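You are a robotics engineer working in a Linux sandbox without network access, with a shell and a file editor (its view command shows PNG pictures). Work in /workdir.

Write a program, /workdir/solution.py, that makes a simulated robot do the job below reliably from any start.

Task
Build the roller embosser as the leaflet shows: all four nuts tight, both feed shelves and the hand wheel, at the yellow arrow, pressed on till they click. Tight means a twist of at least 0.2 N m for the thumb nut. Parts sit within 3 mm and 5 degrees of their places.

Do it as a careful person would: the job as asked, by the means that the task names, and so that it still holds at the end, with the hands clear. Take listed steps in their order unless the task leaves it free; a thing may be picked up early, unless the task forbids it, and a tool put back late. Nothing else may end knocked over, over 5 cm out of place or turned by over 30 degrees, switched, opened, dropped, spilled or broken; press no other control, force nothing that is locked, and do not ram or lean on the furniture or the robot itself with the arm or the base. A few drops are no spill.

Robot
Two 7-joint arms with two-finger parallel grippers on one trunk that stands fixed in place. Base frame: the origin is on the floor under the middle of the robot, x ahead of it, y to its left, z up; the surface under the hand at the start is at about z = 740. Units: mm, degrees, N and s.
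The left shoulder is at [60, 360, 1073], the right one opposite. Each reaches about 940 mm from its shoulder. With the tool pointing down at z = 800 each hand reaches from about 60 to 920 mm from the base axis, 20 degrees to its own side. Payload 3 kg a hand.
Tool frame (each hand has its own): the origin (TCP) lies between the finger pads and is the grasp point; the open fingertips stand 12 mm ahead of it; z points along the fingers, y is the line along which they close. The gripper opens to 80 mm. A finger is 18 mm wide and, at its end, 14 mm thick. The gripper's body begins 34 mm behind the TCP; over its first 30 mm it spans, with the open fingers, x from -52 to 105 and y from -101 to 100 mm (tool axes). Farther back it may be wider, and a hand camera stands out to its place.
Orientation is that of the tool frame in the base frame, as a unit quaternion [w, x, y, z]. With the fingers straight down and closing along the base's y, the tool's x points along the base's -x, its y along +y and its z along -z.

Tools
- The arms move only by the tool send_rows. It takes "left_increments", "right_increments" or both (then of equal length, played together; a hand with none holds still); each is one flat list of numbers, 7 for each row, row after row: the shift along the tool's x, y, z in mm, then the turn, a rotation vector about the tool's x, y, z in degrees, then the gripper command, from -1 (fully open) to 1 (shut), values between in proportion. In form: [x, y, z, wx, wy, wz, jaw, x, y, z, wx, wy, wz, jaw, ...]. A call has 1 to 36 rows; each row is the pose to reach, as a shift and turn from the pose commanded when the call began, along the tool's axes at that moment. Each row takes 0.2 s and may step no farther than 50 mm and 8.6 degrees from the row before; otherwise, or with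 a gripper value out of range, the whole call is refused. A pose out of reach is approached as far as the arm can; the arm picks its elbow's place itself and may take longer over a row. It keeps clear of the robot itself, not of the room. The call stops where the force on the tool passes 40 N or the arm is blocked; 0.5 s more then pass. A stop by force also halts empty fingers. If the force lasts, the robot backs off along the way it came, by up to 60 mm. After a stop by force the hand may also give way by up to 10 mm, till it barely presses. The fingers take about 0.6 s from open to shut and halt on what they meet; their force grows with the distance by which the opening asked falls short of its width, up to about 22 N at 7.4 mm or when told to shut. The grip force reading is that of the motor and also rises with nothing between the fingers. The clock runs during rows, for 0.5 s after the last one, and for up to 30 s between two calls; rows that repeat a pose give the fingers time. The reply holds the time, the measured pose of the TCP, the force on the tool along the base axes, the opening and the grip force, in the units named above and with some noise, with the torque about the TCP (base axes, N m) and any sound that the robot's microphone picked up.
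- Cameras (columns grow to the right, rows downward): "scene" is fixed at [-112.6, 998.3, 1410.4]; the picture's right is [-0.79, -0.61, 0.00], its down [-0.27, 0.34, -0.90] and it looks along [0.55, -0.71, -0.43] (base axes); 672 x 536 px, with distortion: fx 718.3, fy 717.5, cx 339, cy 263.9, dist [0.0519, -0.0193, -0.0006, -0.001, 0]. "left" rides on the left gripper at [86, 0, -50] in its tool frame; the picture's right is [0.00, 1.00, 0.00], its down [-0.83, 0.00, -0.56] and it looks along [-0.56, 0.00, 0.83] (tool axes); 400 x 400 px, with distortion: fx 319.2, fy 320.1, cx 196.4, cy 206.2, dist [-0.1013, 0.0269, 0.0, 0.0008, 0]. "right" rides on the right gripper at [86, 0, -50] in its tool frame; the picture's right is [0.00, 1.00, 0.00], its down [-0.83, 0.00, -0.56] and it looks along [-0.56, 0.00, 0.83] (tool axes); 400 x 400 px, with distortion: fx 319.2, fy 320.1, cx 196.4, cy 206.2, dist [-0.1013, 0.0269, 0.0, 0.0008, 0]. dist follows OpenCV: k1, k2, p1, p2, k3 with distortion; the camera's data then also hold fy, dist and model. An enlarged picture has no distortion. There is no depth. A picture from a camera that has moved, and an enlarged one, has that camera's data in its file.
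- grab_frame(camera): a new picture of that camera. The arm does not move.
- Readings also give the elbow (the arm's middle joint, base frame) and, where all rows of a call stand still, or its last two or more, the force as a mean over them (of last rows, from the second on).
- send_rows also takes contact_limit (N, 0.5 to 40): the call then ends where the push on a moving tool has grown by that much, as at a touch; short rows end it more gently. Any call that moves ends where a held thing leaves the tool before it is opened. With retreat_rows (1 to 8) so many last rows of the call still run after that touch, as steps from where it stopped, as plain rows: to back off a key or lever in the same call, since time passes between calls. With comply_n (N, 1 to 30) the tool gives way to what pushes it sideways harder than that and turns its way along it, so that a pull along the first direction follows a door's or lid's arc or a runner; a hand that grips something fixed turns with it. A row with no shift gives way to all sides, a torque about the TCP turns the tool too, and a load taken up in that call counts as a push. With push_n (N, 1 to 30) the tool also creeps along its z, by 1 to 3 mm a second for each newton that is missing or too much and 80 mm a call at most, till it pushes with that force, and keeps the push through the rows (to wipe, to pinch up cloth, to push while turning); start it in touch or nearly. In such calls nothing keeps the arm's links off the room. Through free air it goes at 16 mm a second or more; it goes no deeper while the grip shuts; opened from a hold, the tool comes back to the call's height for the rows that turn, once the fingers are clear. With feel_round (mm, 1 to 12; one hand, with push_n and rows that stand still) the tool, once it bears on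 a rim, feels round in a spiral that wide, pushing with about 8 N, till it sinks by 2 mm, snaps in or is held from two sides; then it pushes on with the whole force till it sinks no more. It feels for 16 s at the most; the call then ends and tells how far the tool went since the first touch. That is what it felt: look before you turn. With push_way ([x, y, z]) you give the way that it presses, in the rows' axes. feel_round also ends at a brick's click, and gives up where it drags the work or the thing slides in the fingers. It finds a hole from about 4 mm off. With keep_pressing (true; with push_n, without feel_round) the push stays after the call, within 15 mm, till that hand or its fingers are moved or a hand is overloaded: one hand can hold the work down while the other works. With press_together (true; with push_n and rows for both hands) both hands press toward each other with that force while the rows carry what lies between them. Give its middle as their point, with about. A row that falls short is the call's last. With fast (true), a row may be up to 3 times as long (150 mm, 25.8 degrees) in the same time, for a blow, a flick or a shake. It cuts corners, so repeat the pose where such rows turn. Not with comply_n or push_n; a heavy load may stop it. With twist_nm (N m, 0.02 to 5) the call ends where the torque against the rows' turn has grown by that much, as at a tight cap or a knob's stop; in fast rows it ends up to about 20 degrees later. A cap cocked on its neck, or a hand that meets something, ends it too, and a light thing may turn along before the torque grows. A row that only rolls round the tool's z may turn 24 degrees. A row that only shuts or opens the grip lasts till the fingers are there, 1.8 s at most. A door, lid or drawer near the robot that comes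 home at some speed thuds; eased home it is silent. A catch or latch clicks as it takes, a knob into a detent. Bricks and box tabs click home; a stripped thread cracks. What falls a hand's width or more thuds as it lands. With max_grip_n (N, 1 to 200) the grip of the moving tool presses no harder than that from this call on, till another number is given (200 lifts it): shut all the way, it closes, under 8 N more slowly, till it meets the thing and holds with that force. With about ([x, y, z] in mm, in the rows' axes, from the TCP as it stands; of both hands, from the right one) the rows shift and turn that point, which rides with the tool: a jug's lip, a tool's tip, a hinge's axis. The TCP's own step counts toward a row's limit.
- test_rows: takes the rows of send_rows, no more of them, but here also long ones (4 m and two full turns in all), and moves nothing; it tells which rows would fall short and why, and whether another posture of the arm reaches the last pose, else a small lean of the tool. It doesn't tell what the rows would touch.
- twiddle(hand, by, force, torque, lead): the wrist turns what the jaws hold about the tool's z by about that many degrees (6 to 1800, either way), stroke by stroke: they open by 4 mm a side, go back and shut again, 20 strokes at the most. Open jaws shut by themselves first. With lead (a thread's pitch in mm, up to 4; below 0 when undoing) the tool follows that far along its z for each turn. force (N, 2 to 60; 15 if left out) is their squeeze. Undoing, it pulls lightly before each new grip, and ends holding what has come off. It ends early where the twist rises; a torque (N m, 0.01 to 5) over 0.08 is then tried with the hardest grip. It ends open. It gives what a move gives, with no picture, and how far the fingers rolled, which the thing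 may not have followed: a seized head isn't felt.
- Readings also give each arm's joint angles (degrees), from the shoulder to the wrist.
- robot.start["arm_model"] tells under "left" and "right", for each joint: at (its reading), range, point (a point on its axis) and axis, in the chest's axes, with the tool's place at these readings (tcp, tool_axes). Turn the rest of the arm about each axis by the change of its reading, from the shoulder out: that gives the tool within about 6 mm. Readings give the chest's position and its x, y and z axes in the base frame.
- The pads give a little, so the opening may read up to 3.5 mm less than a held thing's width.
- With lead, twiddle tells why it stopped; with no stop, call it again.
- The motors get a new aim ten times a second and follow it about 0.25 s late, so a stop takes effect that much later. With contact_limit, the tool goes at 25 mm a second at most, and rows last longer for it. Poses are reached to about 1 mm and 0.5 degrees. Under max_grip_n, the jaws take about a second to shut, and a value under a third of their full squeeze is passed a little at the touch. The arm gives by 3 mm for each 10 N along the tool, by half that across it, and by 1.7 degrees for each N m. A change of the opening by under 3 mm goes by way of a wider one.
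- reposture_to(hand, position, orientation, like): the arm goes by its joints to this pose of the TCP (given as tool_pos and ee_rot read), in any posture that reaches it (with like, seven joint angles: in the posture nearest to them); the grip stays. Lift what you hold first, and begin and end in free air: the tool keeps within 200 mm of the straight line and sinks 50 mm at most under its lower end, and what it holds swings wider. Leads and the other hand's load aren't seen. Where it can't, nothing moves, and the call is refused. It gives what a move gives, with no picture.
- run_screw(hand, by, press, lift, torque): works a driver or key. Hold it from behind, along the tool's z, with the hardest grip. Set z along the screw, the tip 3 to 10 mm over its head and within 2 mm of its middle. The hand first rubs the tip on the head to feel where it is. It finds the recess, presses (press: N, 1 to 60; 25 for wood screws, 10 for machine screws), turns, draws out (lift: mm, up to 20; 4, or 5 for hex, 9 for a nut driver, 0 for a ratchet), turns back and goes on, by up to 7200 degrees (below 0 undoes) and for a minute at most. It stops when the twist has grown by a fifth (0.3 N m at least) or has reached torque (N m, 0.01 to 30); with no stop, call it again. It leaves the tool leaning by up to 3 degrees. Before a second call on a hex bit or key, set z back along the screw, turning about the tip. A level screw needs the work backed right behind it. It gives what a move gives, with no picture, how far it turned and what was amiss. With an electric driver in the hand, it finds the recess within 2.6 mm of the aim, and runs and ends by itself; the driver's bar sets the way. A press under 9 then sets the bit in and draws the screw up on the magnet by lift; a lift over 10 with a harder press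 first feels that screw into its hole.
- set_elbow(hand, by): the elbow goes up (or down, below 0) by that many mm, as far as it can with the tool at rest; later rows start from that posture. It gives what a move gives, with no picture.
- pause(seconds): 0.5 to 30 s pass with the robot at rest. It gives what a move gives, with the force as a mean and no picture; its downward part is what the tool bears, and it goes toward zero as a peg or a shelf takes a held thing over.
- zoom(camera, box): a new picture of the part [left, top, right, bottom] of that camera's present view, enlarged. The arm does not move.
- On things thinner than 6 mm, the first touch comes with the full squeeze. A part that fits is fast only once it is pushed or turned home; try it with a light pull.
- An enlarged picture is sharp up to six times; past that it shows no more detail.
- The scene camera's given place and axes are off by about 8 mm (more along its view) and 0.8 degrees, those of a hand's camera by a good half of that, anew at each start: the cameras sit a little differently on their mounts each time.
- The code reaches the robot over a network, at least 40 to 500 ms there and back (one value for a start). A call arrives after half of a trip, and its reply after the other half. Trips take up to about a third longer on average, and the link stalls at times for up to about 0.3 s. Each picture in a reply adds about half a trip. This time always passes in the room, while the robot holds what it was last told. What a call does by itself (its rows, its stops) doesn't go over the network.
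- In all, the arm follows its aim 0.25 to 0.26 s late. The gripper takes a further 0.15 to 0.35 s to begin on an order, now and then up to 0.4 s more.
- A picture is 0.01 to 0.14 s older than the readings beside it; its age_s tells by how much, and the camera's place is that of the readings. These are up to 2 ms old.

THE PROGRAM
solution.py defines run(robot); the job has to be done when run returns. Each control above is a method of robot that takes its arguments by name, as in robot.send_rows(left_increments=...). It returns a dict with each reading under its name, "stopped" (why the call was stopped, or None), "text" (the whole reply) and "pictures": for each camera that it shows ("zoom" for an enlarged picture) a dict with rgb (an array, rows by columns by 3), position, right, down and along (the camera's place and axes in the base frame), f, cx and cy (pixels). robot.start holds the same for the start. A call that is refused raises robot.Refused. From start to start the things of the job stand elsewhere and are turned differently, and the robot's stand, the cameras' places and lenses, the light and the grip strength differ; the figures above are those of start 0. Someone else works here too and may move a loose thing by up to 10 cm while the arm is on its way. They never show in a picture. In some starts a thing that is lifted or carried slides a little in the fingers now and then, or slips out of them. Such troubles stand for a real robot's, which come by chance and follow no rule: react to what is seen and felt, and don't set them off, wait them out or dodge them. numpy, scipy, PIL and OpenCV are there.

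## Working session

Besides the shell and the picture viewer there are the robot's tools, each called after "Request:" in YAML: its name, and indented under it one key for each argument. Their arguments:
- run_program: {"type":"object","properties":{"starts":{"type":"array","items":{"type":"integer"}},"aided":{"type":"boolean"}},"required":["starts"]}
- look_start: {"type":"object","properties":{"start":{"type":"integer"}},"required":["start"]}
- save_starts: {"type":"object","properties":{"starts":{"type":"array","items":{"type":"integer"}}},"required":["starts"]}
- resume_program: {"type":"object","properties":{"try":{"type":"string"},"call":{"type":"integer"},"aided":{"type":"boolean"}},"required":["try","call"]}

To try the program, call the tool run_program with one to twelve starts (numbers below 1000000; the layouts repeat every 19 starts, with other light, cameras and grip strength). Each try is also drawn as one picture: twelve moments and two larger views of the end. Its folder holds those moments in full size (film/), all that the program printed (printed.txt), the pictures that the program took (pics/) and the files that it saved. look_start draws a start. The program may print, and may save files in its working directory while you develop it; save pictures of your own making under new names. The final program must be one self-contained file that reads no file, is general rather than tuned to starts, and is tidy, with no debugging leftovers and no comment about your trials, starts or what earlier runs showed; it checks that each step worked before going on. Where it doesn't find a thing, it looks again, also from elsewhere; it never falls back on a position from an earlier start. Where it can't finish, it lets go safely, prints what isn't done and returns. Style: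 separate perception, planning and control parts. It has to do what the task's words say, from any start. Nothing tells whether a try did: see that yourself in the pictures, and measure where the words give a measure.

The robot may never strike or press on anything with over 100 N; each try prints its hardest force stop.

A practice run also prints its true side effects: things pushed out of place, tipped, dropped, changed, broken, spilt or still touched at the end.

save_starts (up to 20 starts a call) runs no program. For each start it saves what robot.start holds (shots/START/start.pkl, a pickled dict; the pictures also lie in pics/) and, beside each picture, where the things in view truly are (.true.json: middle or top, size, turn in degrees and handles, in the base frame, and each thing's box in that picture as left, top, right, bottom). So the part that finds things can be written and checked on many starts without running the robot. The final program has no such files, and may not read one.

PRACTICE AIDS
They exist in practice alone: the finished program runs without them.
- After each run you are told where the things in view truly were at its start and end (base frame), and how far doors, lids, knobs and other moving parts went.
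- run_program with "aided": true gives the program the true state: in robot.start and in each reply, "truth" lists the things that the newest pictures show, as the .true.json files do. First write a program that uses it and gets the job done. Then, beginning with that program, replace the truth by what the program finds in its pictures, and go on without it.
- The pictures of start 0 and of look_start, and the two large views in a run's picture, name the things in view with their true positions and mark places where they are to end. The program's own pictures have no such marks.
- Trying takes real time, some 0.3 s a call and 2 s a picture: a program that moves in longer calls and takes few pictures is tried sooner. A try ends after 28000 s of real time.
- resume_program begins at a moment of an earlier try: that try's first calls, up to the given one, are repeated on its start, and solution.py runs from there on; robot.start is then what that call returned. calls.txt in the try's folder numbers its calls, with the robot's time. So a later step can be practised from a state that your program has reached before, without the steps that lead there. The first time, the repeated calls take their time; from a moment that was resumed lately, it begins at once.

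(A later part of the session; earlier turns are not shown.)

```bash
cd /workdir && cat src/a_geometry.py src/b_parts.py
```

```text
import contextlib
import copy
import functools
import heapq
import itertools
import re

import cv2
import numpy as np
from scipy.linalg import block_diag
from scipy.spatial import ConvexHull
from scipy.spatial.transform import Rotation

# ======================================================================
# Geometry: rigid poses as 4 x 4 matrices, convex solids, edge models
# ======================================================================

EX, EY, EZ = np.eye(3)


def unit(v):
    v = np.asarray(v, float)
    return v / np.maximum(np.linalg.norm(v, axis=-1, keepdims=True), 1e-12)


def turn(axis, degrees):
    return Rotation.from_rotvec(unit(axis) * np.radians(degrees)).as_matrix()


def rotvec(R):
    return Rotation.from_matrix(R).as_rotvec(degrees=True)


def pose(p=(0, 0, 0), R=None):
    T = np.eye(4)
    T[:3, 3] = p
    if R is not None:
        T[:3, :3] = R
    return T


def inverse(T):
    return pose(-T[:3, :3].T @ T[:3, 3], T[:3, :3].T)


def apply(T, points):
    return np.asarray(points, float) @ T[:3, :3].T + T[:3, 3]


def shifted(T, d):
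    return pose(T[:3, 3] + d, T[:3, :3])


def nudged(T, x):
    """T shifted by x[:3] (mm) and turned about its own origin by x[3:] (radians)."""
    return pose(T[:3, 3] + x[:3], Rotation.from_rotvec(x[3:]).as_matrix() @ T[:3, :3])


def offset(A, B):
    """The six numbers by which A is nudged to give B."""
    return np.r_[B[:3, 3] - A[:3, 3], np.radians(rotvec(B[:3, :3] @ A[:3, :3].T))]


def gap(A, B):
    """Distance (mm) and angle (degrees) between two poses."""
    x = offset(A, B)
    return np.linalg.norm(x[:3]), np.degrees(np.linalg.norm(x[3:]))


def between(A, B, share):
    return nudged(A, offset(A, B) * share)


def dot(a, b):
    return (a * b).sum(-1)


def angle(a, b):
    return np.degrees(np.arccos(np.clip(dot(unit(a), unit(b)), -1, 1)))


def swing(a, b):
    """The smallest rotation that takes direction a to direction b."""
    axis = np.cross(a, b)
    if np.linalg.norm(axis) < 1e-9:
        axis = np.cross(a, EX if abs(unit(a)[0]) < 0.9 else EY)
    return turn(axis, angle(a, b))


def heading(v):
    return np.degrees(np.arctan2(v[1], v[0]))


def wrapped(degrees):
    return (degrees + 180) % 360 - 180


class Solid:
    """A convex body: corner points, and faces as normals . p <= limits."""

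    def __init__(self, corners, normals):
        self.corners = np.asarray(corners, float)
        self.normals = np.asarray(normals, float)
        self.limits = (self.corners @ self.normals.T).max(0)
        self.middle = self.corners.mean(0)
        self.radius = np.linalg.norm(self.corners - self.middle, axis=1).max()

    def moved(self, T):
        return Solid(apply(T, self.corners), self.normals @ T[:3, :3].T)

    def distance(self, points):
        """A lower bound of the distance from the body, negative inside."""
        return (points @ self.normals.T - self.limits).max(-1)

    def hides(self, eye, points, skin=0.25):
        room = self.limits - skin - self.normals @ eye
        slope = (points - eye) @ self.normals.T
        t = room / np.where(np.abs(slope) < 1e-9, 1e-9, slope)
        enter = np.where(slope < 0, t, 0).max(1)
        leave = np.where(slope >= 0, t, 1).min(1)
        return enter < np.minimum(leave, 1)


def box(x, y, z):
    return Solid(list(itertools.product(x, y, z)), np.vstack([np.eye(3), -np.eye(3)]))


def ring(centre, axis, radius, sides, phase=0.0):
    a = np.radians(phase + np.arange(sides) * 360 / sides)
    u = unit(np.cross(np.cross(axis, np.roll(axis, 1)), axis))
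    v = np.cross(axis, u)
    return np.asarray(centre, float) + radius * (np.outer(np.cos(a), u) + np.outer(np.sin(a), v))


def prism(centre, axis, radius, span, sides=16):
    corners = np.vstack([ring(centre + axis * s, axis, radius, sides) for s in span])
    return Solid(corners, np.vstack([ring((0, 0, 0), axis, 1, sides, 180 / sides), axis, -axis]))


class Shape:
    """A part as convex solids plus the edges that show in a picture."""

    def __init__(self, pitch):
        self.pitch = pitch
        self.solids, self.tubes = [], []
        self.points, self.tangents = np.zeros((0, 3)), np.zeros((0, 3))

    def _add(self, points, tangents):
        self.points = np.vstack([self.points, points])
        self.tangents = np.vstack([self.tangents, np.broadcast_to(unit(tangents), points.shape)])

    def line(self, a, b):
        a, b = np.asarray(a, float), np.asarray(b, float)
        n = max(1, int(round(np.linalg.norm(b - a) / self.pitch)))
        self._add(a + np.outer((np.arange(n) + 0.5) / n, b - a), b - a)

    def outline(self, corners, closed=True):
        for i in range(len(corners) - (not closed)):
            self.line(corners[i], corners[(i + 1) % len(corners)])

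    def circle(self, centre, axis, radius):
        points = ring(centre, axis, radius, max(16, int(round(6.28 * radius / self.pitch))))
        self._add(points, np.cross(axis, points - centre))

    def block(self, x, y, z):
        solid = box(x, y, z)
        self.solids.append(solid)
        for a, b in itertools.combinations(solid.corners, 2):
            if np.count_nonzero(a - b) == 1:
                self.line(a, b)

    def cylinder(self, centre, axis, radius, span, rims=(0, 1)):
        centre = np.asarray(centre, float)
        self.solids.append(prism(centre, axis, radius, span))
        n = max(2, int(round((span[1] - span[0]) / self.pitch)))
        along = span[0] + (np.arange(n) + 0.5) / n * (span[1] - span[0])
        self.tubes.append((centre + np.outer(along, axis), axis, radius))
        for end in rims:
            self.circle(centre + axis * span[end], axis, radius)

    def include(self, other, T):
        self.solids += [s.moved(T) for s in other.solids]
        self.tubes += [(apply(T, spine), T[:3, :3] @ axis, radius) for spine, axis, radius in other.tubes]
        self._add(apply(T, other.points), other.tangents @ T[:3, :3].T)

    def edges(self, eye):
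        """Edge points and tangents, with the outlines of cylinders as seen from eye."""
        points, tangents = [self.points], [self.tangents]
        for spine, axis, radius in self.tubes:
            out = eye - spine[0]
            out = out - axis * (out @ axis)
            c = min(radius / max(np.linalg.norm(out), 1e-9), 1.0)
            for side in (1, -1):
                rim = unit(out) * c + side * np.cross(axis, unit(out)) * np.sqrt(1 - c * c)
                points.append(spine + radius * rim)
                tangents.append(np.broadcast_to(axis, spine.shape))
        return np.vstack(points), np.vstack(tangents)

    def cloud(self):
        """Points on all edges and along the cylinders, for clearance checks."""
        sides = [spine + r * way for spine, axis, r in self.tubes for way in ring((0, 0, 0), axis, 1, 8)]
        return np.vstack([self.points, *sides, *(s.corners for s in self.solids)])

    def distance(self, points):
        """A lower bound of how near the nearest of the points comes to the shape."""
        return min(solid.distance(points).min() for solid in self.solids)

    def visible_edges(self, eye):
        points, tangents = self.edges(eye)
        seen = np.ones(len(points), bool)
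        for solid in self.solids:
            seen[seen] = ~solid.hides(eye, points[seen])
        return points[seen], tangents[seen]
from a_geometry import *  # module

# ======================================================================
# The kit and the hand (mm). The base's frame has its origin under the
# middle of the plate and its x along the yellow arrow.
# ======================================================================

TABLE_Z = 740.0
BOARD_THICKNESS = 8.0
POSTS = [(x, y) for x in (80, -80) for y in (26, -26)]
POST_TOP = 121.0
ORIGIN = np.zeros(3)
PLATE_TOP = 17.5
ARROW = np.array([(66, -46, 18.1), (66, -68.2, 18.1), (94.3, -57.1, 18.1)])


def base_shape():
    s = Shape(3.0)
    s.block((-100, 100), (-75, 75), (1.3, PLATE_TOP))
    for x, y in POSTS:
        a, b = np.sign(x), np.sign(y)
        s.outline([(a * u, b * v, PLATE_TOP) for u, v in ((42, 22), (50, 22), (50, 64), (42, 64))])
        s.cylinder((x, y, 0), EZ, 3.9, (PLATE_TOP, POST_TOP - 4), rims=())
        s.circle(np.array((x, y, POST_TOP - 0.2)), EZ, 2.95)
    s.outline(ARROW)
    return s


def block_shape(height, notched):
    """A block's edges are rounded, so they show a little inside its full size."""
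    s, (d, w, h) = Shape(2.0), np.array([10, 37, height / 2]) - 0.17
    for y in (26, -26):
        s.circle(np.array((0, y, h)), EZ, 4.9)
        s.circle(np.array((0, y, -h)), EZ, 4.9)
    if not notched:
        s.block((-d, d), (-w, w), (-h, h))
        return s
    s.solids += [box((-d, d), (-w, w), (-h, h - 10.1)),
                 box((-d, d), (5.4, w), (-h, h)), box((-d, d), (-w, -5.4), (-h, h))]
    side = [(w, -h), (w, h), (7, h), (5.4, h - 1.5), (5.4, h - 4.7), (4.7, h - 7.4), (2.7, h - 9.4)]
    side += [(0, h - 10.1)] + [(-y, z) for y, z in side[::-1]]
    for x in (d, -d):
        s.outline([(x, y, z) for y, z in side])
    for y, z in side[:3] + side[-3:]:
        s.line((-d, y, z), (d, y, z))
    return s


def roller_shape(long_end):
    s = Shape(3.0)
    s.cylinder(ORIGIN, EX, 15, (-68.8, 68.8))
    s.cylinder(ORIGIN, EX, 5, (68.8, long_end), rims=(1,))
    s.cylinder(ORIGIN, EX, 5, (-91.5, -68.8), rims=(0,))
    return s


def shelf_shape():
    s = Shape(2.5)
    s.block((-48.9, 48.9), (-24.9, 24.9), (17.8, 20.9))
    for x in ((43.1, 48.9), (-48.9, -43.1)):
        s.block(x, (-24.9, 24.9), (20.9, 32.8))
        s.block(x, (-19.8, 19.8), (-33, 17.8))
    return s


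def bridge_shape():
    s = Shape(3.0)
    s.block((-92, 92), (-37, 37), (-4, 4))
    s.block((-34.7, 34.7), (-6.5, 6.5), (4, 23.7))
    for x, y in POSTS:
        s.circle(np.array((x, y, 4)), EZ, 4.85)
        s.circle(np.array((x, y, -4)), EZ, 4.85)
    return s


def nut_shape():
    s = Shape(1.5)
    s.cylinder(ORIGIN, EZ, 12.5, (-3, 8))
    s.solids = [prism(ORIGIN, EZ, 12.8, (-3, 8), 12)]
    s.cylinder(ORIGIN, EZ, 8, (-8, -3), rims=(0,))
    s.circle(EZ * 8, EZ, 4.3)
    s.circle(EZ * -8, EZ, 4.3)
    return s


def wheel_shape():
    s = Shape(2.0)
    s.cylinder(ORIGIN, EX, 27, (-9, 9))
    s.circle(EX * 9.1, EX, 14)
    s.circle(EX * -9, EX, 5.3)
    return s


def board_shape():
    s = Shape(8.0)
    s.block((-155, 155), (-125, 125), (-4, 4))
    return s


def leaflet_shape(lengthwise=True):
    """A card that leans back by 30 degrees from its front edge, with the room under it."""
    s, w = Shape(8.0), 208
    for x, z in ((0, 4), (47.5, 86.3), (152, 267)) if lengthwise else ():
        s.line((x, w, z), (x, -w, z))
    for y in (w, -w):
        s.outline([(191, y, 2), (0, y, 3), (152, y, 267)], closed=False)
    corners = [(x, y, z) for y in (w, -w) for x, z in ((-2.3, 0), (191, 0), (191, 267), (152, 267))]
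    s.solids.append(Solid(corners, [EX, -EX, EY, -EY, EZ, -EZ, turn(EY, 30) @ -EX]))
    return s


SHAPES = {
    "base": base_shape(),
    "black": block_shape(36, True),
    "white": block_shape(30, True),
    "red": block_shape(12, False),
    "grey": roller_shape(91.5),
    "pink": roller_shape(113.5),
    "shelf": shelf_shape(),
    "bridge": bridge_shape(),
    "nut": nut_shape(),
    "wheel": wheel_shape(),
    "board": board_shape(),
    "leaflet": leaflet_shape(),
}
LEAFLET_ENDS = leaflet_shape(lengthwise=False)
KIT = {"black": 2, "grey": 1, "white": 2, "pink": 1, "shelf": 2, "red": 2, "bridge": 1, "nut": 4, "wheel": 1}

# The ways a thing can lie: the axis of its own that points up, and the turn
# about the vertical after which it looks the same. The usual way comes first.
BLOCK_RESTS = [(EZ, 180), (EX, 360), (-EZ, 180), (EY, 360)]
RESTS = {
    "base": [(EZ, 360)],
    "board": [(EZ, 180)],
    "leaflet": [(EZ, 360)],
    "black": BLOCK_RESTS,
    "white": BLOCK_RESTS,
    "red": [(EZ, 180), (EX, 180), (unit((1, 0, 1.5)), 360)],
    "grey": [(EZ, 180)],
    "pink": [(EZ, 360)],
    "shelf": [(EZ, 180), (EY, 360), (-EZ, 180), (EX, 360)],
    "bridge": [(EZ, 180), (EY, 360), (unit((0, 0.67, -1)), 360)],
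    "nut": [(EZ, 1), (EX, 360), (unit((1, 0, 0.9)), 360), (-EZ, 1), (unit((1, 0, -0.9)), 360)],
    "wheel": [(EZ, 360), (EX, 1), (-EX, 1)],
}


# Where each part ends, in the base's frame.
SEATS = {
    "black": [(80, 0, 35.8), (-80, 0, 35.8)],
    "grey": [(0, 0, 48.3)],
    "white": [(80, 0, 68.8), (-80, 0, 68.8)],
    "pink": [(0, 0, 78.8)],
    "shelf": [(0, 43, 43), (0, -43, 43)],
    "red": [(80, 0, 89.8), (-80, 0, 89.8)],
    "bridge": [(0, 0, 99.8)],
    "nut": [(x, y, 111.8) for x, y in POSTS],
    "wheel": [(107.6, 0, 78.8)],
}
FINGERTIP = 12 * EZ
MOUNT = pose((86, 0, -50), np.column_stack([EY, unit((-0.8268, 0, -0.5625)), unit((-0.5625, 0, 0.8268))]))


@functools.cache
def hand_shape(opening):
    """The gripper, its camera and the wrist, in the tool frame."""
    s, w = Shape(4.0), opening / 2
    for side in (1, -1):
        s.block((-9.5, 9.5), sorted((side * w, side * (w + 15))), (-9, 12))
        s.block((-10, 10), sorted((side * (w + 7), side * (w + 21))), (-18, -9))
        s.block((-11, 11), sorted((side * (w + 10), side * (w + 27))), (-35, -18))
    s.pitch = 8.0
    s.block((-21, 21), (-103, 103), (-75, -35))
    s.block((-32, 32), (-106, 106), (-130, -75))
    s.block((-52, -21), (-16, 16), (-86, -47))
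    s.block((76, 105), (-15, 15), (-86, -50))
    s.block((105, 112), (-15, 15), (-80, -60))
    s.block((30, 76), (-6, 6), (-102, -72))
    s.pitch = 16.0
    s.block((-80, 80), (-80, 80), (-160, -112))
    s.block((-50, 50), (-50, 50), (-260, -160))
    return s
```

```bash
cd /workdir && cat src/c_vision.py
```

```text
from b_parts import *  # module

# ======================================================================
# Perception: pictures, fitting a part's edges, searching the table
# ======================================================================

# Ranges of warmth, greenness (log ratios, the table being zero) and
# log brightness against the picture's median.
ANY = (-9, 9)
COLOURS = {
    "base": ((-9, -0.16), (-0.02, 9), ANY),
    "black": ((-0.25, 0.5), (-0.16, 0.07), (-9, -0.45)),
    "white": ((-0.02, 0.3), (-0.08, 0.015), (-0.45, 9)),
    "red": ((0.55, 9), (-9, -0.2), ANY),
    "grey": ((-0.25, 0.22), (-0.1, 0.01), (-1.2, 0.15)),
    "pink": ((0.0, 0.7), (-9, -0.12), ANY),
    "shelf": ((0.12, 0.38), (-0.02, 0.07), (-0.45, 9)),
    "bridge": ((-0.15, 0.3), (-0.1, 0.01), ANY),
    "nut": ((0.62, 9), (0.08, 9), ANY),
    "wheel": ((-0.25, 0.5), (-0.16, 0.07), (-9, -0.4)),
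    "board": ((0.32, 0.75), (-0.04, 0.09), (-0.8, 9)),
    "leaflet": ((0.05, 0.3), (-0.08, -0.005), (-0.3, 9)),
}
COLOUR_SLACK = (0.07, 0.035, 0.25)
# Pale things lose their tint where the picture is overexposed.
PALE = ("white", "shelf", "board", "leaflet")


def tones(rgb):
    log = np.log(cv2.GaussianBlur(rgb.astype(np.float32), (0, 0), 1.0) + 4)
    r, g, b = cv2.split(log)
    return np.dstack([r - b, g - (r + b) / 2, (r + g + b) / 3])


def sample(image, pixels):
    pixels = pixels.astype(np.float32)
    return cv2.remap(image, pixels[..., 0], pixels[..., 1], cv2.INTER_LINEAR)


class Camera:
    """What is learnt about one camera: its error on the mount and its colour cast."""

    def __init__(self):
        self.error = np.eye(4)
        self.cast = np.zeros(2)

    def balance(self, pictures):
        t = np.vstack([tones(p.rgb)[::3, ::3].reshape(-1, 3) for p in pictures])
        t = t[(np.abs(t[:, 0]) < 0.22) & (np.abs(t[:, 1] - 0.02) < 0.06) & (t[:, 2] > 4.2)]
        if len(t) > 500:
            self.cast = np.array([np.percentile(t[:, 0], 40), np.median(t[:, 1])])


class Picture:
    def __init__(self, data, camera, opening):
        self.rgb, self.camera = data["rgb"], camera
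        axes = np.column_stack([data["right"], data["down"], data["along"]])
        self.reported = pose(data["position"], Rotation.from_matrix(axes).as_matrix())
        tool = self.reported @ inverse(MOUNT)
        self.fingers = [s.moved(tool) for s in hand_shape(round(opening)).solids[:6]]
        self.focal = np.array([data["f"], data.get("fy", data["f"])])
        self.centre = np.array([data["cx"], data["cy"]])
        self.dist = np.array(data.get("dist", np.zeros(5)), float)
        self.size = np.array(self.rgb.shape[1::-1])
        r, g, b = cv2.split(cv2.GaussianBlur(self.rgb.astype(np.float32), (0, 0), 0.8))
        light = (r + g + b) / 3
        self.features = np.dstack([light, 1.2 * (r - b), 2.0 * (g - (r + b) / 2)])
        scale = 8 * (cv2.GaussianBlur(light, (0, 0), 4)[..., None] + 20)
        self.gx = cv2.Sobel(self.features, -1, 1, 0) / scale
        self.gy = cv2.Sobel(self.features, -1, 0, 1) / scale
        self._likeness = {}

    @property
    def place(self):
        return self.reported @ self.camera.error

    def project(self, points):
        """Pixels and depths of points in the base frame."""
        place = self.place
        q = (points - place[:3, 3]) @ place[:3, :3]
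        depth = np.maximum(q[..., 2], 1.0)
        x, y = np.clip(q[..., 0] / depth, -2, 2), np.clip(q[..., 1] / depth, -2, 2)
        if self.dist.any():
            k1, k2, p1, p2, k3 = self.dist
            r = x * x + y * y
            x, y = (x * k + 2 * p1 * x * y + p2 * (r + 2 * x * x),
                    y * k + p1 * (r + 2 * y * y) + 2 * p2 * x * y)
        return np.stack([x, y], -1) * self.focal + self.centre, depth

    def on_level(self, pixels, z):
        """Where the rays through pixels meet the level plane at height z."""
        matrix = np.array([[self.focal[0], 0, self.centre[0]], [0, self.focal[1], self.centre[1]], [0, 0, 1]])
        flat = cv2.undistortPoints(np.asarray(pixels, float).reshape(-1, 1, 2), matrix, self.dist)[:, 0]
        rays = np.column_stack([flat, np.ones(len(flat))]) @ self.place[:3, :3].T
        eye = self.place[:3, 3]
        return eye + rays * ((z - eye[2]) / np.minimum(rays[:, 2:], -0.05))

    def holds(self, pixels, margin=3):
        return ((pixels > margin) & (pixels < self.size - 1 - margin)).all(-1)

    def shows(self, points, blinds=()):
        seen = self.holds(self.project(points)[0])
        eye = self.place[:3, 3]
        for solid in self.fingers + list(blinds):
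            if seen.any():
                seen[seen] = ~solid.hides(eye, points[seen], skin=-0.5)
        return seen

    def likeness(self, colour):
        """For each pixel, from 0 to 1, how well it has the named colour."""
        if colour not in self._likeness:
            t = tones(self.rgb)
            t -= np.r_[self.camera.cast, np.percentile(t[..., 2], 60)].astype(np.float32)
            like = np.ones(t.shape[:2], np.float32)
            for i, (low, high) in enumerate(COLOURS[colour]):
                inside = np.minimum(t[..., i] - low, high - t[..., i])
                like *= np.clip(0.7 + inside / COLOUR_SLACK[i], 0, 1)
            if colour in PALE:
                like[(self.rgb.max(2) > 250) & (self.rgb.min(2) > 190)] = 1
            self._likeness[colour] = like
        return self._likeness[colour]

    def open_view(self):
        """1 where the fingers leave the view free."""
        free = np.ones(self.rgb.shape[:2], np.float32)
        for solid in self.fingers:
            corners = self.project(solid.corners)[0].astype(np.int32)
            cv2.fillConvexPoly(free, cv2.convexHull(corners), 0)
        return cv2.erode(free, np.ones((13, 13)), borderValue=0)

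    def find_edges(self, pixels, normals, reach):
        """Offset along each normal to the likeliest edge, and that edge's strength from 0 to 1."""
        steps = np.linspace(-1, 1, 2 * int(np.clip(3 * reach, 5, 24)) + 1) * max(2 * reach, 2.5)
        track = pixels[:, None] + steps[None, :, None] * normals[:, None]
        gx, gy = sample(self.gx, track), sample(self.gy, track)
        nx, ny = normals.astype(np.float32).T[:, :, None, None]
        across = np.sqrt(((gx * nx + gy * ny) ** 2).sum(2))
        along = np.sqrt(((gy * nx - gx * ny) ** 2).sum(2))
        peak = across > 2 * along
        peak[:, 1:-1] &= (across[:, 1:-1] >= across[:, :-2]) & (across[:, 1:-1] > across[:, 2:])
        peak[:, [0, -1]] = False
        merit = peak * across / (across + 0.06) * np.exp(-0.5 * (steps / reach) ** 2)
        i, k = np.arange(len(pixels)), merit.argmax(1).clip(1, len(steps) - 2)
        a, b, c = across[i, k - 1], across[i, k], across[i, k + 1]
        shift = ((a - c) / np.minimum(2 * (a + c - 2 * b), -1e-9)).clip(-1, 1)
        return steps[k] + shift * (steps[1] - steps[0]), peak[i, k] * b * b / (b * b + 0.03 ** 2)


class Match:
    """A shape's visible edge points, each paired with an edge in one picture."""

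    def __init__(self, picture, shape, place, reach, blinds=()):
        self.picture = picture
        local, tangents = shape.visible_edges(apply(inverse(place), picture.place[:3, 3]))
        points = apply(place, local)
        pixels, depth = picture.project(points)
        run = picture.project(points + 0.1 * tangents @ place[:3, :3].T)[0] - pixels
        share = np.linalg.norm(run, axis=1) * 10 * depth / picture.focal[0]
        seen = picture.shows(points, blinds) & (share > 0.3)
        self.local, self.count = local[seen], int(seen.sum())
        self.share = self.count / max(1, np.count_nonzero(share > 0.3))
        if self.count:
            self.pixel_mm = depth[seen].mean() / picture.focal[0]
            self.normals = unit(run[seen])[:, ::-1] * (-1, 1)
            self.reach = max(reach / self.pixel_mm, 1.3)
            self.miss, self.strength = picture.find_edges(pixels[seen], self.normals, self.reach)
            self.pixels = pixels[seen]
            self.found = self.pixels + self.miss[:, None] * self.normals
            self.spacing = np.maximum(shape.pitch * share[seen] / self.pixel_mm, 2)

    def length(self):
        """The mm of edge that each point stands for; edges that coincide in the picture count once."""
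        apart = self.pixels[:, None] - self.pixels
        across = (apart * self.normals[:, None]).sum(2) ** 2
        lengthwise = ((apart ** 2).sum(2) - across) / self.spacing[:, None] ** 2
        return self.spacing * self.pixel_mm / np.exp(-across / 4 - np.pi * lengthwise).sum(1)

    def equations(self, place):
        """Points, the way each should move, by how many mm, and the weight of that."""
        points = apply(place, self.local)
        pixels, depth = self.picture.project(points)
        miss = ((self.found - pixels) * self.normals).sum(1)
        flat = (pixels - self.picture.centre) / self.picture.focal
        ways = np.column_stack([self.normals, -(self.normals * flat).sum(1)]) @ self.picture.place[:3, :3].T
        weight = self.strength / (1 + (2 * self.miss / self.reach) ** 2)
        weight *= min(1, 40 / self.count) / (0.3 ** 2 + (0.5 * self.pixel_mm) ** 2)
        return points, ways, miss * depth / self.picture.focal[0], weight

    def agreement(self):
        """How well each point lies on an edge, from 0 to 1."""
        return self.strength * np.exp(-0.5 * (self.miss / max(1.0, 0.45 / self.pixel_mm)) ** 2)


def stiffness(shift, degrees, axes=np.eye(3)):
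    """The weight of a prior with these spreads along and about the given axes."""
    spread = np.r_[np.ones(3) * shift, np.radians(np.ones(3) * degrees)]
    frame = np.kron(np.eye(2), axes)
    return frame @ np.diag(spread ** -2.0) @ frame.T


LOOSE = stiffness(8, 12)
FLAT = stiffness((30, 30, 0.3), (0.05, 0.05, 20))


def fit(shape, start, pictures, prior=LOOSE, reaches=(4, 3, 2, 1.2, 0.8, 0.5), blinds=()):
    """Moves a shape till its edges lie on those of the pictures. Gives the pose and its quality."""
    place = start
    for reach in reaches:
        lhs, rhs = prior.copy(), prior @ offset(place, start)
        for match in (Match(p, shape, place, reach, blinds) for p in pictures):
            if match.count:
                points, ways, miss, weight = match.equations(place)
                rows = np.hstack([ways, np.cross(points - place[:3, 3], ways)])
                lhs += rows.T @ (rows * weight[:, None])
                rhs += rows.T @ (weight * miss)
        place = nudged(place, np.linalg.solve(lhs, rhs))
    return place, quality(shape, place, pictures, blinds)


def support(shape, place, pictures, blinds=()):
    """The share of a shape's visible edges that the pictures bear out, and their length in mm."""
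    matches = [m for m in (Match(p, shape, place, 0.6, blinds) for p in pictures) if m.count > 8]
    if not matches:
        return 0.0, 0.0
    shares = [m.share for m in matches]
    return (float(np.average([np.average(m.agreement(), weights=m.length) for m in matches], weights=shares)),
            float(np.average([m.length.sum() for m in matches], weights=shares)))


def quality(shape, place, pictures, blinds=()):
    return support(shape, place, pictures, blinds)[0]


def calibrate(sightings, base):
    """Finds the hand cameras' errors on their mounts, and the base's pose, from the base as
    seen in several pictures. Each sighting is a picture and the pose fitted in it alone."""
    shape, start = SHAPES["base"], base
    cameras = list(dict.fromkeys(p.camera for p, _ in sightings))
    prior = block_diag(stiffness((50, 50, 0.5), (0.05, 0.05, 20)), *[stiffness(6, 0.7)] * len(cameras))
    matches = [Match(p, shape, alone, 1.0) for p, alone in sightings]
    for reach in (None, None, 2.0, 1.2, 0.8, 0.6, 0.6):
        if reach:
            matches = [Match(p, shape, base, reach) for p, _ in sightings]
        lhs = prior.copy()
        rhs = prior @ np.concatenate([offset(base, start), *(offset(c.error, np.eye(4)) for c in cameras)])
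        for match in (m for m in matches if m.count):
            points, ways, miss, weight = match.equations(base)
            axes, eye = match.picture.reported[:3, :3], match.picture.place[:3, 3]
            rows = np.zeros((match.count, len(cameras) + 1, 6))
            rows[:, 0] = np.hstack([ways, np.cross(points - base[:3, 3], ways)])
            rows[:, 1 + cameras.index(match.picture.camera)] = -np.hstack([ways @ axes, np.cross(points - eye, ways) @ axes])
            rows = rows.reshape(match.count, -1)
            lhs += rows.T @ (rows * weight[:, None])
            rhs += rows.T @ (weight * miss)
        steps = np.linalg.solve(lhs, rhs).reshape(-1, 6)
        base = nudged(base, steps[0])
        for camera, step in zip(cameras, steps[1:]):
            camera.error = nudged(camera.error, step)
    return base, quality(shape, base, [p for p, _ in sightings])


class Stencil:
    """What a shape, lying one way up, shows from above: level edges and points of its top."""

    def __init__(self, shape, R, highest=105):
        corners = np.vstack([s.corners for s in shape.solids]) @ R.T
        self.R, self.rise = R, -corners[:, 2].min()
        points, tangents = shape.edges(R.T @ EZ * 1000)
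        keep = (np.abs(tangents @ R[2]) < 0.5) & (points @ R[2] + self.rise < highest)
        for lean in (EX, -EX, EY, -EY):
            for solid in shape.solids:
                keep &= ~solid.hides(R.T @ (EZ + 0.12 * lean) * 1000, points, skin=0.4)
        chosen = np.flatnonzero(keep)
        chosen = chosen[np.linspace(0, len(chosen) - 1, min(len(chosen), 64)).astype(int)]
        self.points, self.tangents = points[chosen] @ R.T, tangents[chosen] @ R.T
        tops = surface(shape, R.T @ EZ * 1000) @ R.T
        tops = tops[tops[:, 2] + self.rise < highest]
        self.tops = tops[np.linspace(0, len(tops) - 1, min(len(tops), 14)).astype(int)]


def surface(shape, eye):
    """Points spread over the part of a shape's surface that faces the eye."""
    spots = []
    for solid in shape.solids:
        low, high = solid.corners.min(0), solid.corners.max(0)
        count = int(np.clip(np.prod(np.sort(high - low)[1:]) / 40, 2, 60))
        spread = (np.arange(1, count + 1)[:, None] * (0.8192, 0.6710, 0.5497)) % 1
        inner = low + (high - low) * (0.12 + 0.76 * spread)
        inner = inner[solid.distance(inner) < 0]
        slope = unit(eye - inner) @ solid.normals.T
        room = solid.limits - inner @ solid.normals.T
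        spots.append(inner + unit(eye - inner) * np.where(slope > 1e-6, room / np.maximum(slope, 1e-6), 1e9).min(1)[:, None])
    spots = np.vstack(spots)
    for solid in shape.solids:
        spots = spots[~solid.hides(eye, spots)]
    return spots


def colour_share(shape, place, pictures, colour, blinds=()):
    """The share of a shape's visible surface that has the named colour."""
    values = []
    for p in pictures:
        spots = apply(place, surface(shape, apply(inverse(place), p.place[:3, 3])))
        spots = spots[p.shows(spots, blinds)]
        if len(spots):
            values.append(sample(p.likeness(colour), p.project(spots)[0][None])[0])
    return float(np.concatenate(values).mean()) if values else 0.0


class Sweep:
    """Level edges and colours that the pictures agree on, layer by layer above the table."""

    CELL, LAYER, WAYS, BORDER = 2.5, 4.0, 8, 88

    def __init__(self, pictures, low, high, colours):
        self.names = set(colours)
        self.corner = np.asarray(low, float)[:2] - self.BORDER * self.CELL
        self.inner = np.ceil((np.asarray(high, float)[:2] - np.asarray(low, float)[:2]) / self.CELL).astype(int)
        self.cells = self.inner + 2 * self.BORDER
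        self.views = []
        for p in pictures:
            power = (p.gx ** 2 + p.gy ** 2).sum(2)
            self.views.append((p, p.open_view(), power / (power + 0.04 ** 2)))
        self._edges, self._colours = {}, {}

    def _rectified(self, layer):
        """For each picture: its window of cells, its pixel for each cell, and its weight there."""
        z, found = layer * self.LAYER, []
        for p, free, strength in self.views:
            rim = p.on_level(list(itertools.product(*np.linspace(0, p.size, 3).T)), z)[:, :2]
            a, b = (np.clip((e - self.corner) / self.CELL, 0, self.cells).astype(int)
                    for e in (rim.min(0), rim.max(0)))
            if (b - a).min() < 4:
                continue
            xy = (np.mgrid[a[0]:b[0], a[1]:b[1]].transpose(1, 2, 0)) * self.CELL + self.corner
            pixels, depth = p.project(np.dstack([xy, np.full(xy.shape[:2], z)]))
            steep = (p.place[2, 3] - z) / np.hypot(np.linalg.norm(xy - p.place[:2, 3], axis=2), p.place[2, 3] - z)
            weight = sample(free, pixels) * np.minimum(p.focal[0] / depth, 1.5) ** 2 * steep ** 3
            window = np.s_[a[0]:b[0], a[1]:b[1]]
            found.append((p, strength, window, pixels.astype(np.float32), weight.astype(np.float32)))
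        total = np.full(self.cells, 0.02, np.float32)
        for _, _, window, _, weight in found:
            total[window] += weight
        return [(*v[:4], v[4] / total[v[2]]) for v in found]

    def edges(self, layer):
        if layer not in self._edges:
            layers = np.zeros((self.WAYS, *self.cells), np.float32)
            for p, strength, window, pixels, weight in self._rectified(layer):
                fine = cv2.resize(pixels, None, fx=2, fy=2)
                flat = cv2.GaussianBlur(sample(p.features, fine), (0, 0), 0.7)
                gx, gy = cv2.Sobel(flat, -1, 0, 1), cv2.Sobel(flat, -1, 1, 0)
                ones = np.ones((1, 3))
                c, s = cv2.transform(gy * gy - gx * gx, ones), cv2.transform(-2 * gx * gy, ones)
                gain = sample(strength, fine) / (c * c + s * s + 1e-6)
                for k in range(self.WAYS):
                    a = 2 * np.pi * k / self.WAYS
                    along = np.maximum(cv2.addWeighted(c, np.cos(a), s, np.sin(a), 0), 0)
                    wide = cv2.dilate(along * along * gain, np.ones((3, 3)))
                    layers[k][window] += weight * cv2.resize(wide, weight.shape[::-1], interpolation=cv2.INTER_AREA)
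            self._edges[layer] = [(255 * (e - 0.6 * cv2.blur(e, (7, 7))).clip(0, 1)).astype(np.uint8) for e in layers]
        return self._edges[layer]

    def colour(self, layer, name):
        if layer not in self._colours:
            totals = {colour: np.zeros(self.cells, np.float32) for colour in self.names}
            for p, _, window, pixels, weight in self._rectified(layer):
                for colour, total in totals.items():
                    total[window] += weight * sample(p.likeness(colour), pixels)
            self._colours[layer] = {colour: (255 * total).astype(np.uint8) for colour, total in totals.items()}
        return self._colours[layer][name]

    def _gather(self, planes, points):
        total = np.zeros(self.inner, np.uint16)
        steps = np.rint(points[:, :2] / self.CELL).astype(int).clip(-self.BORDER, self.BORDER) + self.BORDER
        for plane, (i, j) in zip(planes, steps):
            total += plane[i:i + self.inner[0], j:j + self.inner[1]]
        return total.astype(np.float32) / (255 * len(planes))

    def search(self, stencil, colour, yaws, heights, count, apart=7):
        """The best places, so many cells apart, for a stencil whose origin is at one of the heights,
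        as (score, pose). The colour is one name, or one for each point of the stencil's top."""
        colours = [colour] * len(stencil.tops) if isinstance(colour, str) else colour
        best, which = np.zeros(self.inner, np.float32), np.zeros(self.inner, int)
        trials = list(itertools.product(yaws, heights))
        for n, (yaw, z) in enumerate(trials):
            R = turn(EZ, yaw)
            points, tangents, tops = stencil.points @ R.T, stencil.tangents @ R.T, stencil.tops @ R.T
            ways = np.rint(np.arctan2(tangents[:, 1], tangents[:, 0]) / np.pi * self.WAYS).astype(int) % self.WAYS
            layers = np.rint((points[:, 2] + z) / self.LAYER).astype(int)
            score = self._gather([self.edges(a)[k] for a, k in zip(layers, ways)], points)
            layers = 2 * np.rint((tops[:, 2] + z) / self.LAYER / 2).astype(int)
            score *= self._gather([self.colour(a, c) for a, c in zip(layers, colours)], tops)
            which[score > best] = n
            np.maximum(best, score, out=best)
        found = []
        while len(found) < count and best.max() > 0.03:
            i, j = np.unravel_index(best.argmax(), best.shape)
            yaw, z = trials[which[i, j]]
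            xy = self.corner + (np.array([i, j]) + self.BORDER) * self.CELL
            found.append((float(best[i, j]), pose((*xy, z), turn(EZ, yaw) @ stencil.R)))
            best[max(0, i - apart):i + apart + 1, max(0, j - apart):j + apart + 1] = 0
        return found
```

```bash
cd /workdir && cat src/d_finding.py
```

```text
from c_vision import *  # module

# Scores from which a fit is worth a closer look, is believed, and is beyond doubt.
PLAUSIBLE, CONVINCING, CLEAR = 0.3, 0.42, 0.5
FINE = (2.5, 1.8, 1.2, 0.8, 0.5, 0.4)
END_FOR_END = pose(R=turn(EZ, 180))
# How far the hand keeps off things: the usual margin, and the exceptions.
MARGIN, MARGINS = 2.0, {"leaflet": 14.0, "board": 1.2}


class Thing:
    """Something on the table, with its pose and how well the pictures bear it out."""

    def __init__(self, kind, place, score=1.0, evidence=0.0):
        self.kind, self.shape, self.evidence = kind, SHAPES[kind], evidence
        self.margin, self.troubles = MARGINS.get(kind, MARGIN), 0
        self.put(place, score)

    def put(self, place, score):
        self.place, self.score, self.middle = place, score, place[:3, 3]
        self.solids = [s.moved(place) for s in self.shape.solids]

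    def overlaps(self, other, depth=4.0):
        for a, b in ((self, other), (other, self)):
            points = np.vstack([apply(a.place, a.shape.points), [s.middle for s in a.solids]])
            if any((s.distance(points) < -depth).any() for s in b.solids):
                return True
        return np.linalg.norm(self.middle - other.middle) < 12

    def bottom(self):
        return min(s.corners[:, 2].min() for s in self.solids)

    def top(self):
        return max(s.corners[:, 2].max() for s in self.solids)


def solids_of(things):
    return [s for thing in things for s in thing.solids]


def blinds_near(point, things):
    return [s for s in solids_of(things) if s.distance(point) < 120]


def squared_up(kind, place):
    """The same pose of a round or reversible part, with its own z as near upward as can be."""
    R = place[:3, :3]
    if kind in ("grey", "pink", "wheel") and abs(R[2, 0]) < 0.9:
        y = unit(np.cross(EZ, R[:, 0]))
        R = np.column_stack([R[:, 0], y, np.cross(R[:, 0], y)])
    elif kind == "nut" and abs(R[2, 2]) < 0.9:
        y = unit(np.cross(R[:, 2], EZ))
        R = np.column_stack([np.cross(y, R[:, 2]), y, R[:, 2]])
    elif kind == "red" and R[2, 2] < 0:
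        R = R @ turn(EY, 180)
    return pose(place[:3, 3], R)


STENCILS = {kind: [Stencil(SHAPES[kind], swing(up, EZ)) for up, _ in ways] for kind, ways in RESTS.items()}


def best_views(pictures, point, count=4):
    """The pictures that show a point from nearest."""
    showing = [p for p in pictures if p.shows(point[None])[0]]
    return sorted(showing, key=lambda p: np.linalg.norm(p.place[:3, 3] - point) / p.focal[0])[:count]


def yellowness(points, facing, pictures, blinds=()):
    """How far the pictures show a patch as yellow: from -1 (not at all) to 1, and 0 if unseen."""
    votes = []
    for p in pictures:
        slant = unit(p.place[:3, 3] - points[0]) @ facing
        seen = points[p.shows(points, blinds)]
        if slant > 0.1 and len(seen):
            votes.append(slant * (2 * sample(p.likeness("nut"), p.project(seen)[0][None]).mean() - 1))
    return sum(votes) / max(1.0, np.abs(votes).sum())


def arrow_seen(base, picture):
    return yellowness(apply(base, (ARROW + 2 * ARROW.mean(0)) / 3), EZ, [picture])


def cap_seen(wheel, pictures, blinds):
    return yellowness(apply(wheel, ring(9.2 * EX, EX, 9.5, 8)), wheel[:3, 0], pictures, blinds)


def rated(kind, place, pictures, blinds):
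    share, length = support(SHAPES[kind], place, pictures, blinds)
    trust = colour_share(SHAPES[kind], place, pictures, kind, blinds) ** 0.5
    trust *= (1 if len(pictures) > 1 else 0.85) * (1 if place[2, 2] > 0.9 else 0.9)
    return Thing(kind, place, share * trust, (share - 0.25) * length * trust)


def examine(kind, guess, pictures, others, askew=True):
    """Fits a thing near a guess of its pose; a loose part may lie a little askew."""
    shape = SHAPES[kind]
    if kind not in KIT:
        place = fit(shape, guess, pictures, FLAT, (10, 8, 5, 3, 2, 1))[0]
        if kind == "leaflet":
            place = max((place @ pose((0, y, 0)) for y in range(-60, 61, 6)),
                        key=lambda T: fit(LEAFLET_ENDS, T, pictures, FLAT, (3, 1.5))[1])
        return rated(kind, place, pictures, ())
    pictures, blinds = best_views(pictures, guess[:3, 3]), blinds_near(guess[:3, 3], others)
    place, score = fit(shape, guess, pictures, blinds=blinds)
    if askew and 0.33 < score < 0.6:
        for axis in (EX, EY, -EX, -EY):
            other = fit(shape, nudged(guess, np.r_[ORIGIN, 0.2 * axis]), pictures, blinds=blinds)
            if other[1] > score + 0.02:
                place, score = other
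    place = squared_up(kind, place)
    if kind == "wheel":
        place = max((place, place @ END_FOR_END), key=lambda T: cap_seen(T, pictures, blinds))
    return rated(kind, place, pictures, blinds)


def candidates(kind, sweep, pictures, others, count, highest):
    """Fitted poses for things of a kind, from the best places of a sweep."""
    guesses = []
    for stencil, (_, period) in zip(STENCILS[kind], RESTS[kind]):
        size = np.linalg.norm(stencil.points[:, :2], axis=1).max()
        yaws = np.linspace(0, period, int(np.ceil(period / min(15, 250 / size))), endpoint=False)
        if kind == "leaflet":
            yaws = yaws[np.cos(np.radians(yaws)) > 0.8]
        floors = np.arange(0, highest + 5 * (kind in ("grey", "pink")) + 1, 4) if kind in KIT else np.zeros(1)
        guesses += sweep.search(stencil, kind, yaws, TABLE_Z + stencil.rise + floors, count, 12 if kind == "board" else 7)
    filled = [s for s in solids_of(others) if s.radius > 20]
    guesses = [(score, g) for score, g in guesses if all(s.distance(g[:3, 3]) > -2 for s in filled)]
    guesses.sort(key=lambda g: -g[0])
    found = [examine(kind, guess, pictures, others) for _, guess in guesses[:3 * count]]
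    return [t for t in found if t.score > PLAUSIBLE and t.bottom() > TABLE_Z - 7]


def find(wanted, pictures, low, high, others, highest=BOARD_THICKNESS, mistakes=()):
    """Up to the wanted number of each kind within a rectangle of the table. Where
    two readings claim the same room, the one that explains more edges wins."""
    sweep = Sweep(pictures, low, high, wanted)
    counts = {kind: {"board": 20, "leaflet": 5}.get(kind, n + 2) for kind, n in wanted.items()}
    pool = [t for kind in wanted for t in candidates(kind, sweep, pictures, others, counts[kind], highest)]
    pool = [t for t in pool if t.score > CLEAR
            or all(m.kind != t.kind or np.linalg.norm(m.middle - t.middle) > 12 for m in mistakes)]
    found = []

    def depth(thing, rival):
        """Slots, posts and stubs reach into the solids of the parts that they hold."""
        return 10.5 if thing.score > CLEAR and rival.kind in ("base", "pink") and rival not in found else 4.0

    for thing in sorted(pool, key=lambda t: -t.evidence):
        room = wanted[thing.kind] > sum(t.kind == thing.kind for t in found)
        rivals = found + [t for t in others if t.kind != "board"]
        if thing.kind == "board":
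            room &= thing.score > CONVINCING
            room &= all(t.kind != "board" or np.linalg.norm(t.middle - thing.middle) > 240 for t in found)
        elif any(t.kind != "board" and thing.overlaps(t, depth(thing, t)) for t in rivals):
            continue
        if room:
            found.append(thing)
    return found


def laid_level(thing, pictures, others):
    """A block as lying flat, if that explains the pictures about as well as its slight tilt does."""
    R = thing.place[:3, :3]
    up = max([*R.T, *-R.T], key=lambda axis: axis[2])
    if angle(up, EZ) > 8:
        return thing
    pictures, blinds = best_views(pictures, thing.middle), blinds_near(thing.middle, others)
    guess = pose(thing.middle, swing(up, EZ) @ R)
    place = fit(thing.shape, guess, pictures, stiffness(2, (0.05, 0.05, 3)), FINE, blinds)[0]
    level = rated(thing.kind, place, pictures, blinds)
    if level.score < thing.score - 0.08:
        return thing
    return Thing(thing.kind, shifted(place, max(0, TABLE_Z - level.bottom()) * EZ), thing.score)


def find_again(thing, pictures, others):
    """A thing as new pictures show it near its last known pose, or None."""
    kind = thing.kind
    if not best_views(pictures, thing.middle):
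        return None
    found = [examine(kind, thing.place, pictures, others)]
    if found[0].score < 0.6:
        floor = max(BOARD_THICKNESS, thing.bottom() - TABLE_Z + 4)
        found += find({kind: 1}, pictures, thing.middle - 40, thing.middle + 40, others, floor)
    best = max(found, key=lambda t: t.score)
    if kind == "nut":
        guesses = [best.place @ pose(5 * EZ, turn(EX, 180))]
        if best.score < 0.78 or best.place[2, 2] < 0.95:
            ways = [(0, 0), (180, 0), *itertools.product((25, 52, 90, 128), range(0, 360, 30))]
            guesses += [pose(best.middle, turn(EZ, yaw) @ turn(EY, tilt)) for tilt, yaw in ways]
        found += [examine(kind, guess, pictures, others, False) for guess in guesses]
    # A nut's outline is much the same either way up: only its collar tells, by the edges that it adds.
    best = max(found, key=lambda t: (t.bottom() > TABLE_Z - 4, t.evidence if kind == "nut" else t.score))
    return laid_level(best, pictures, others) if kind in ("black", "white", "red") else best


def confirmed(thing, pictures, latest, others):
    """A thing's pose with one more picture to go by, or None if that no longer shows it there."""
    blinds = blinds_near(thing.middle, others)
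    place = fit(thing.shape, thing.place, [latest], stiffness(2, 3), FINE, blinds)[0]
    if rated(thing.kind, place, [latest], blinds).score < PLAUSIBLE or gap(place, thing.place)[0] > 5:
        return None
    return fit(thing.shape, thing.place, [*pictures, latest, latest], stiffness(2, 3), FINE, blinds)[0]


def sight_base(pictures, low, high):
    """Pairs of a picture and the base's pose as that picture alone shows it, within a rectangle
    of the table. The cameras need not be calibrated. The clearest sighting comes first."""
    prior, seen = stiffness(8, (0.5, 0.5, 5)), []
    for picture in pictures:
        sweep = Sweep([picture], low, high, ["base"])
        guesses = [guess for z in TABLE_Z + np.array([-12, 0, 12])
                   for _, guess in sweep.search(STENCILS["base"][0], "base", np.arange(0, 180, 3), [z], 1)]
        fits = [fit(SHAPES["base"], guess, [picture], prior, (7, 5, 4, 3, 2, 1.2, 0.8, 0.5)) for guess in guesses]
        place, score = max(fits, key=lambda f: f[1], default=(None, 0))
        if score > 0.5:
            seen.append((rated("base", place, [picture], ()).evidence, picture, place))
    seen = [(picture, place) for _, picture, place in sorted(seen, key=lambda s: -s[0])]
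    seen = [(p, T if T[:3, 0] @ seen[0][1][:3, 0] > 0 else T @ END_FOR_END) for p, T in seen]
    votes = sum(arrow_seen(T, p) - arrow_seen(T @ END_FOR_END, p) for p, T in seen)
    return seen if votes > 0 else [(p, T @ END_FOR_END) for p, T in seen]


def levelled(place):
    return pose((*place[:2, 3], TABLE_Z), turn(EZ, heading(place[:3, 0])))


class Scene:
    """What is known of the table: the base with its fitted parts, and the things around it."""

    def __init__(self):
        self.base = None
        self.fitted = []
        self.furniture = []
        self.loose = []
        self.cradles = []
        self.outline = None

    def mark_table(self):
        """Notes the stands of the round parts, and the patch of table that the things prove to be there."""
        self.cradles = [Thing(t.kind, t.place) for t in self.loose if t.kind in ("grey", "pink", "wheel")]
        sure = [t for t in self.things() if t.score > CLEAR]
        self.outline = ConvexHull(np.vstack([s.corners[:, :2] for s in solids_of(sure)])).equations

    def inset(self, points):
        """How far points lie inside the patch of table that is known to be there."""
        return -(points[..., :2] @ self.outline[:, :2].T + self.outline[:, 2]).max(-1)

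    def cramped(self):
        """The same scene with no wider margin round the leaflet than round other things."""
        scene = copy.copy(self)
        scene.furniture = [copy.copy(t) for t in self.furniture]
        for thing in scene.furniture:
            thing.margin = min(thing.margin, MARGIN)
        return scene

    def machine(self):
        if self.base is None:
            return []
        return [Thing("base", self.base)] + [Thing(kind, self.base @ seat) for kind, seat in self.fitted]

    def things(self, without=None):
        return self.machine() + self.furniture + [t for t in self.loose if t is not without]

    def free_seats(self, kind):
        taken = [seat[:3, 3] for k, seat in self.fitted if k == kind]
        return [pose(p) for p in SEATS[kind] if all(np.linalg.norm(p - q) > 15 for q in taken)]

    def wanted(self):
        return {kind: len(self.free_seats(kind)) for kind in KIT if self.free_seats(kind)}

    def misses(self, kind):
        """Whether fewer loose parts of a kind are known than are still needed."""
        return sum(t.kind == kind for t in self.loose) < len(self.free_seats(kind))

    def lies_on_machine(self, thing):
        x, y, z = np.abs(apply(inverse(self.base), thing.middle))
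        return y < 75 and (x < 100 or (x < 135 and z > 60))

    def neighbours(self, thing, radius):
        """The loose things near one, the nearest first."""
        near = [(t.shape.distance(apply(inverse(t.place), thing.middle[None])), t) for t in self.loose if t is not thing]
        return [t for distance, t in sorted(near, key=lambda n: n[0]) if distance < radius]

    def refresh(self, pictures, centre):
        """Refits the loose things round one as far as the pictures show them."""
        for old in self.neighbours(centre, 120):
            if old.kind != "nut" and len(best_views(pictures, old.middle)) > 1:
                new = examine(old.kind, old.place, pictures, self.things(without=old))
                if new.score > max(CONVINCING, old.score - 0.1):
                    old.put(new.place, new.score)

    def track_base(self, pictures, held=(), needed=0.45):
        """Refits the base in new pictures. Gives False if they show that it isn't where it was."""
        blinds = solids_of(self.machine()[1:] + list(held) + self.loose)
        length = support(SHAPES["base"], self.base, pictures, blinds)[1]
        if length < 60:
            return True
        prior = stiffness((1.5, 1.5, 0.2), (0.02, 0.02, 0.5))
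        place, score = fit(SHAPES["base"], self.base, pictures, prior, (3, 2, 1.2, 0.8, 0.5), blinds)
        if score > 0.45:
            self.base = place
        return score > needed or length < 100

    def locate_base(self, pictures):
        """Searches for the base near where it stood. Tells whether it was found."""
        whole, middle = Shape(3.0), self.base[:3, 3]
        parts = [Thing(kind, seat) for kind, seat in [("base", np.eye(4)), *self.fitted]]
        for part in parts:
            whole.include(part.shape, part.place)
        stencil = Stencil(whole, np.eye(3))
        colours = [min(parts, key=lambda t: min(s.distance(p) for s in t.solids)).kind for p in stencil.tops]
        yaws = heading(self.base[:3, 0]) + np.arange(-84, 85, 3)
        sweep = Sweep(pictures, middle - 130, middle + 130, colours)
        guesses = sweep.search(stencil, colours, yaws, [TABLE_Z], 4)
        fits = [fit(whole, guess, pictures, FLAT, (6, 4, 3, 2, 1.2, 0.8)) for _, guess in guesses]
        place, score = max(fits, key=lambda f: f[1], default=(None, 0))
        if score > CONVINCING:
            self.base = place
        return score > CONVINCING and self.track_base(pictures)


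def held_pose(kind, expected, tool, picture, margin):
    """Fits a part that is in the fingers. It counts as having slid or swung in the
    plane of the pads only if that explains the picture better by a margin."""
    shape, axes = SHAPES[kind], tool[:3, :3]
    place, score = fit(shape, expected, [picture], stiffness((0.4, 0.3, 0.4), (0.3, 0.5, 0.3), axes), FINE)
    slides = [(0, 0, 0)] + list(itertools.product((-4, 0, 4), (0, 4, 8, 12), (-9, 0, 9)))
    for x, z, swung in slides if score < 0.58 else slides[:1]:
        guess = tool @ pose((x, 0, z), turn(EY, swung)) @ inverse(tool) @ expected
        other = fit(shape, guess, [picture], stiffness((1.2, 0.4, 2), (0.4, 3, 0.4), axes), FINE)
        if other[1] > score + margin:
            (place, score), margin = other, 0.04
    return place, score


def nut_shift(expected, picture):
    """How far sideways from where it is expected a nut on its post shows between the open fingers."""
    guesses = [shifted(expected, d) for d in (ORIGIN, *ring(ORIGIN, EZ, 4, 4))]
    fits = [fit(SHAPES["nut"], guess, [picture], stiffness((4, 4, 0.4), 0.5)) for guess in guesses]
    place, score = max(fits, key=lambda f: f[1])
    return (place - expected)[:3, 3] * (1, 1, 0) * (score > CLEAR)


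def part_at_seat(scene, kind, seat, pictures):
    """The best reading of a part that is on its seat, or has stopped short of it."""
    way, length = (EX, 20) if kind == "wheel" else (EZ, POST_TOP + 22 - seat[2, 3])
    prior = stiffness(1.2 + 4 * way, 4 - 2.5 * way, scene.base[:3, :3])
    middle, best = apply(scene.base, seat[:3, 3]), None
    blinds = solids_of(t for t in scene.things() if t.kind != kind or np.linalg.norm(t.middle - middle) > 15)
    for short in np.arange(0, length, 5):
        place = fit(SHAPES[kind], scene.base @ shifted(seat, short * way), pictures, prior, FINE, blinds)[0]
        part = rated(kind, place, pictures, blinds)
        if best is None or part.score > best.score + 0.06:
            best = part
    return best


def is_seated(part, place, slack=0.0, rise=0.0):
    x, y, z = apply(inverse(place), part.middle)
    askew = angle(part.place[:3, 2], place[:3, 2]) if part.kind == "nut" else gap(part.place, place)[1]
    return np.hypot(x, y) < 3.2 + slack and -4 - slack < z < 2.3 + max(slack, rise) and askew < 4.5 + slack
```

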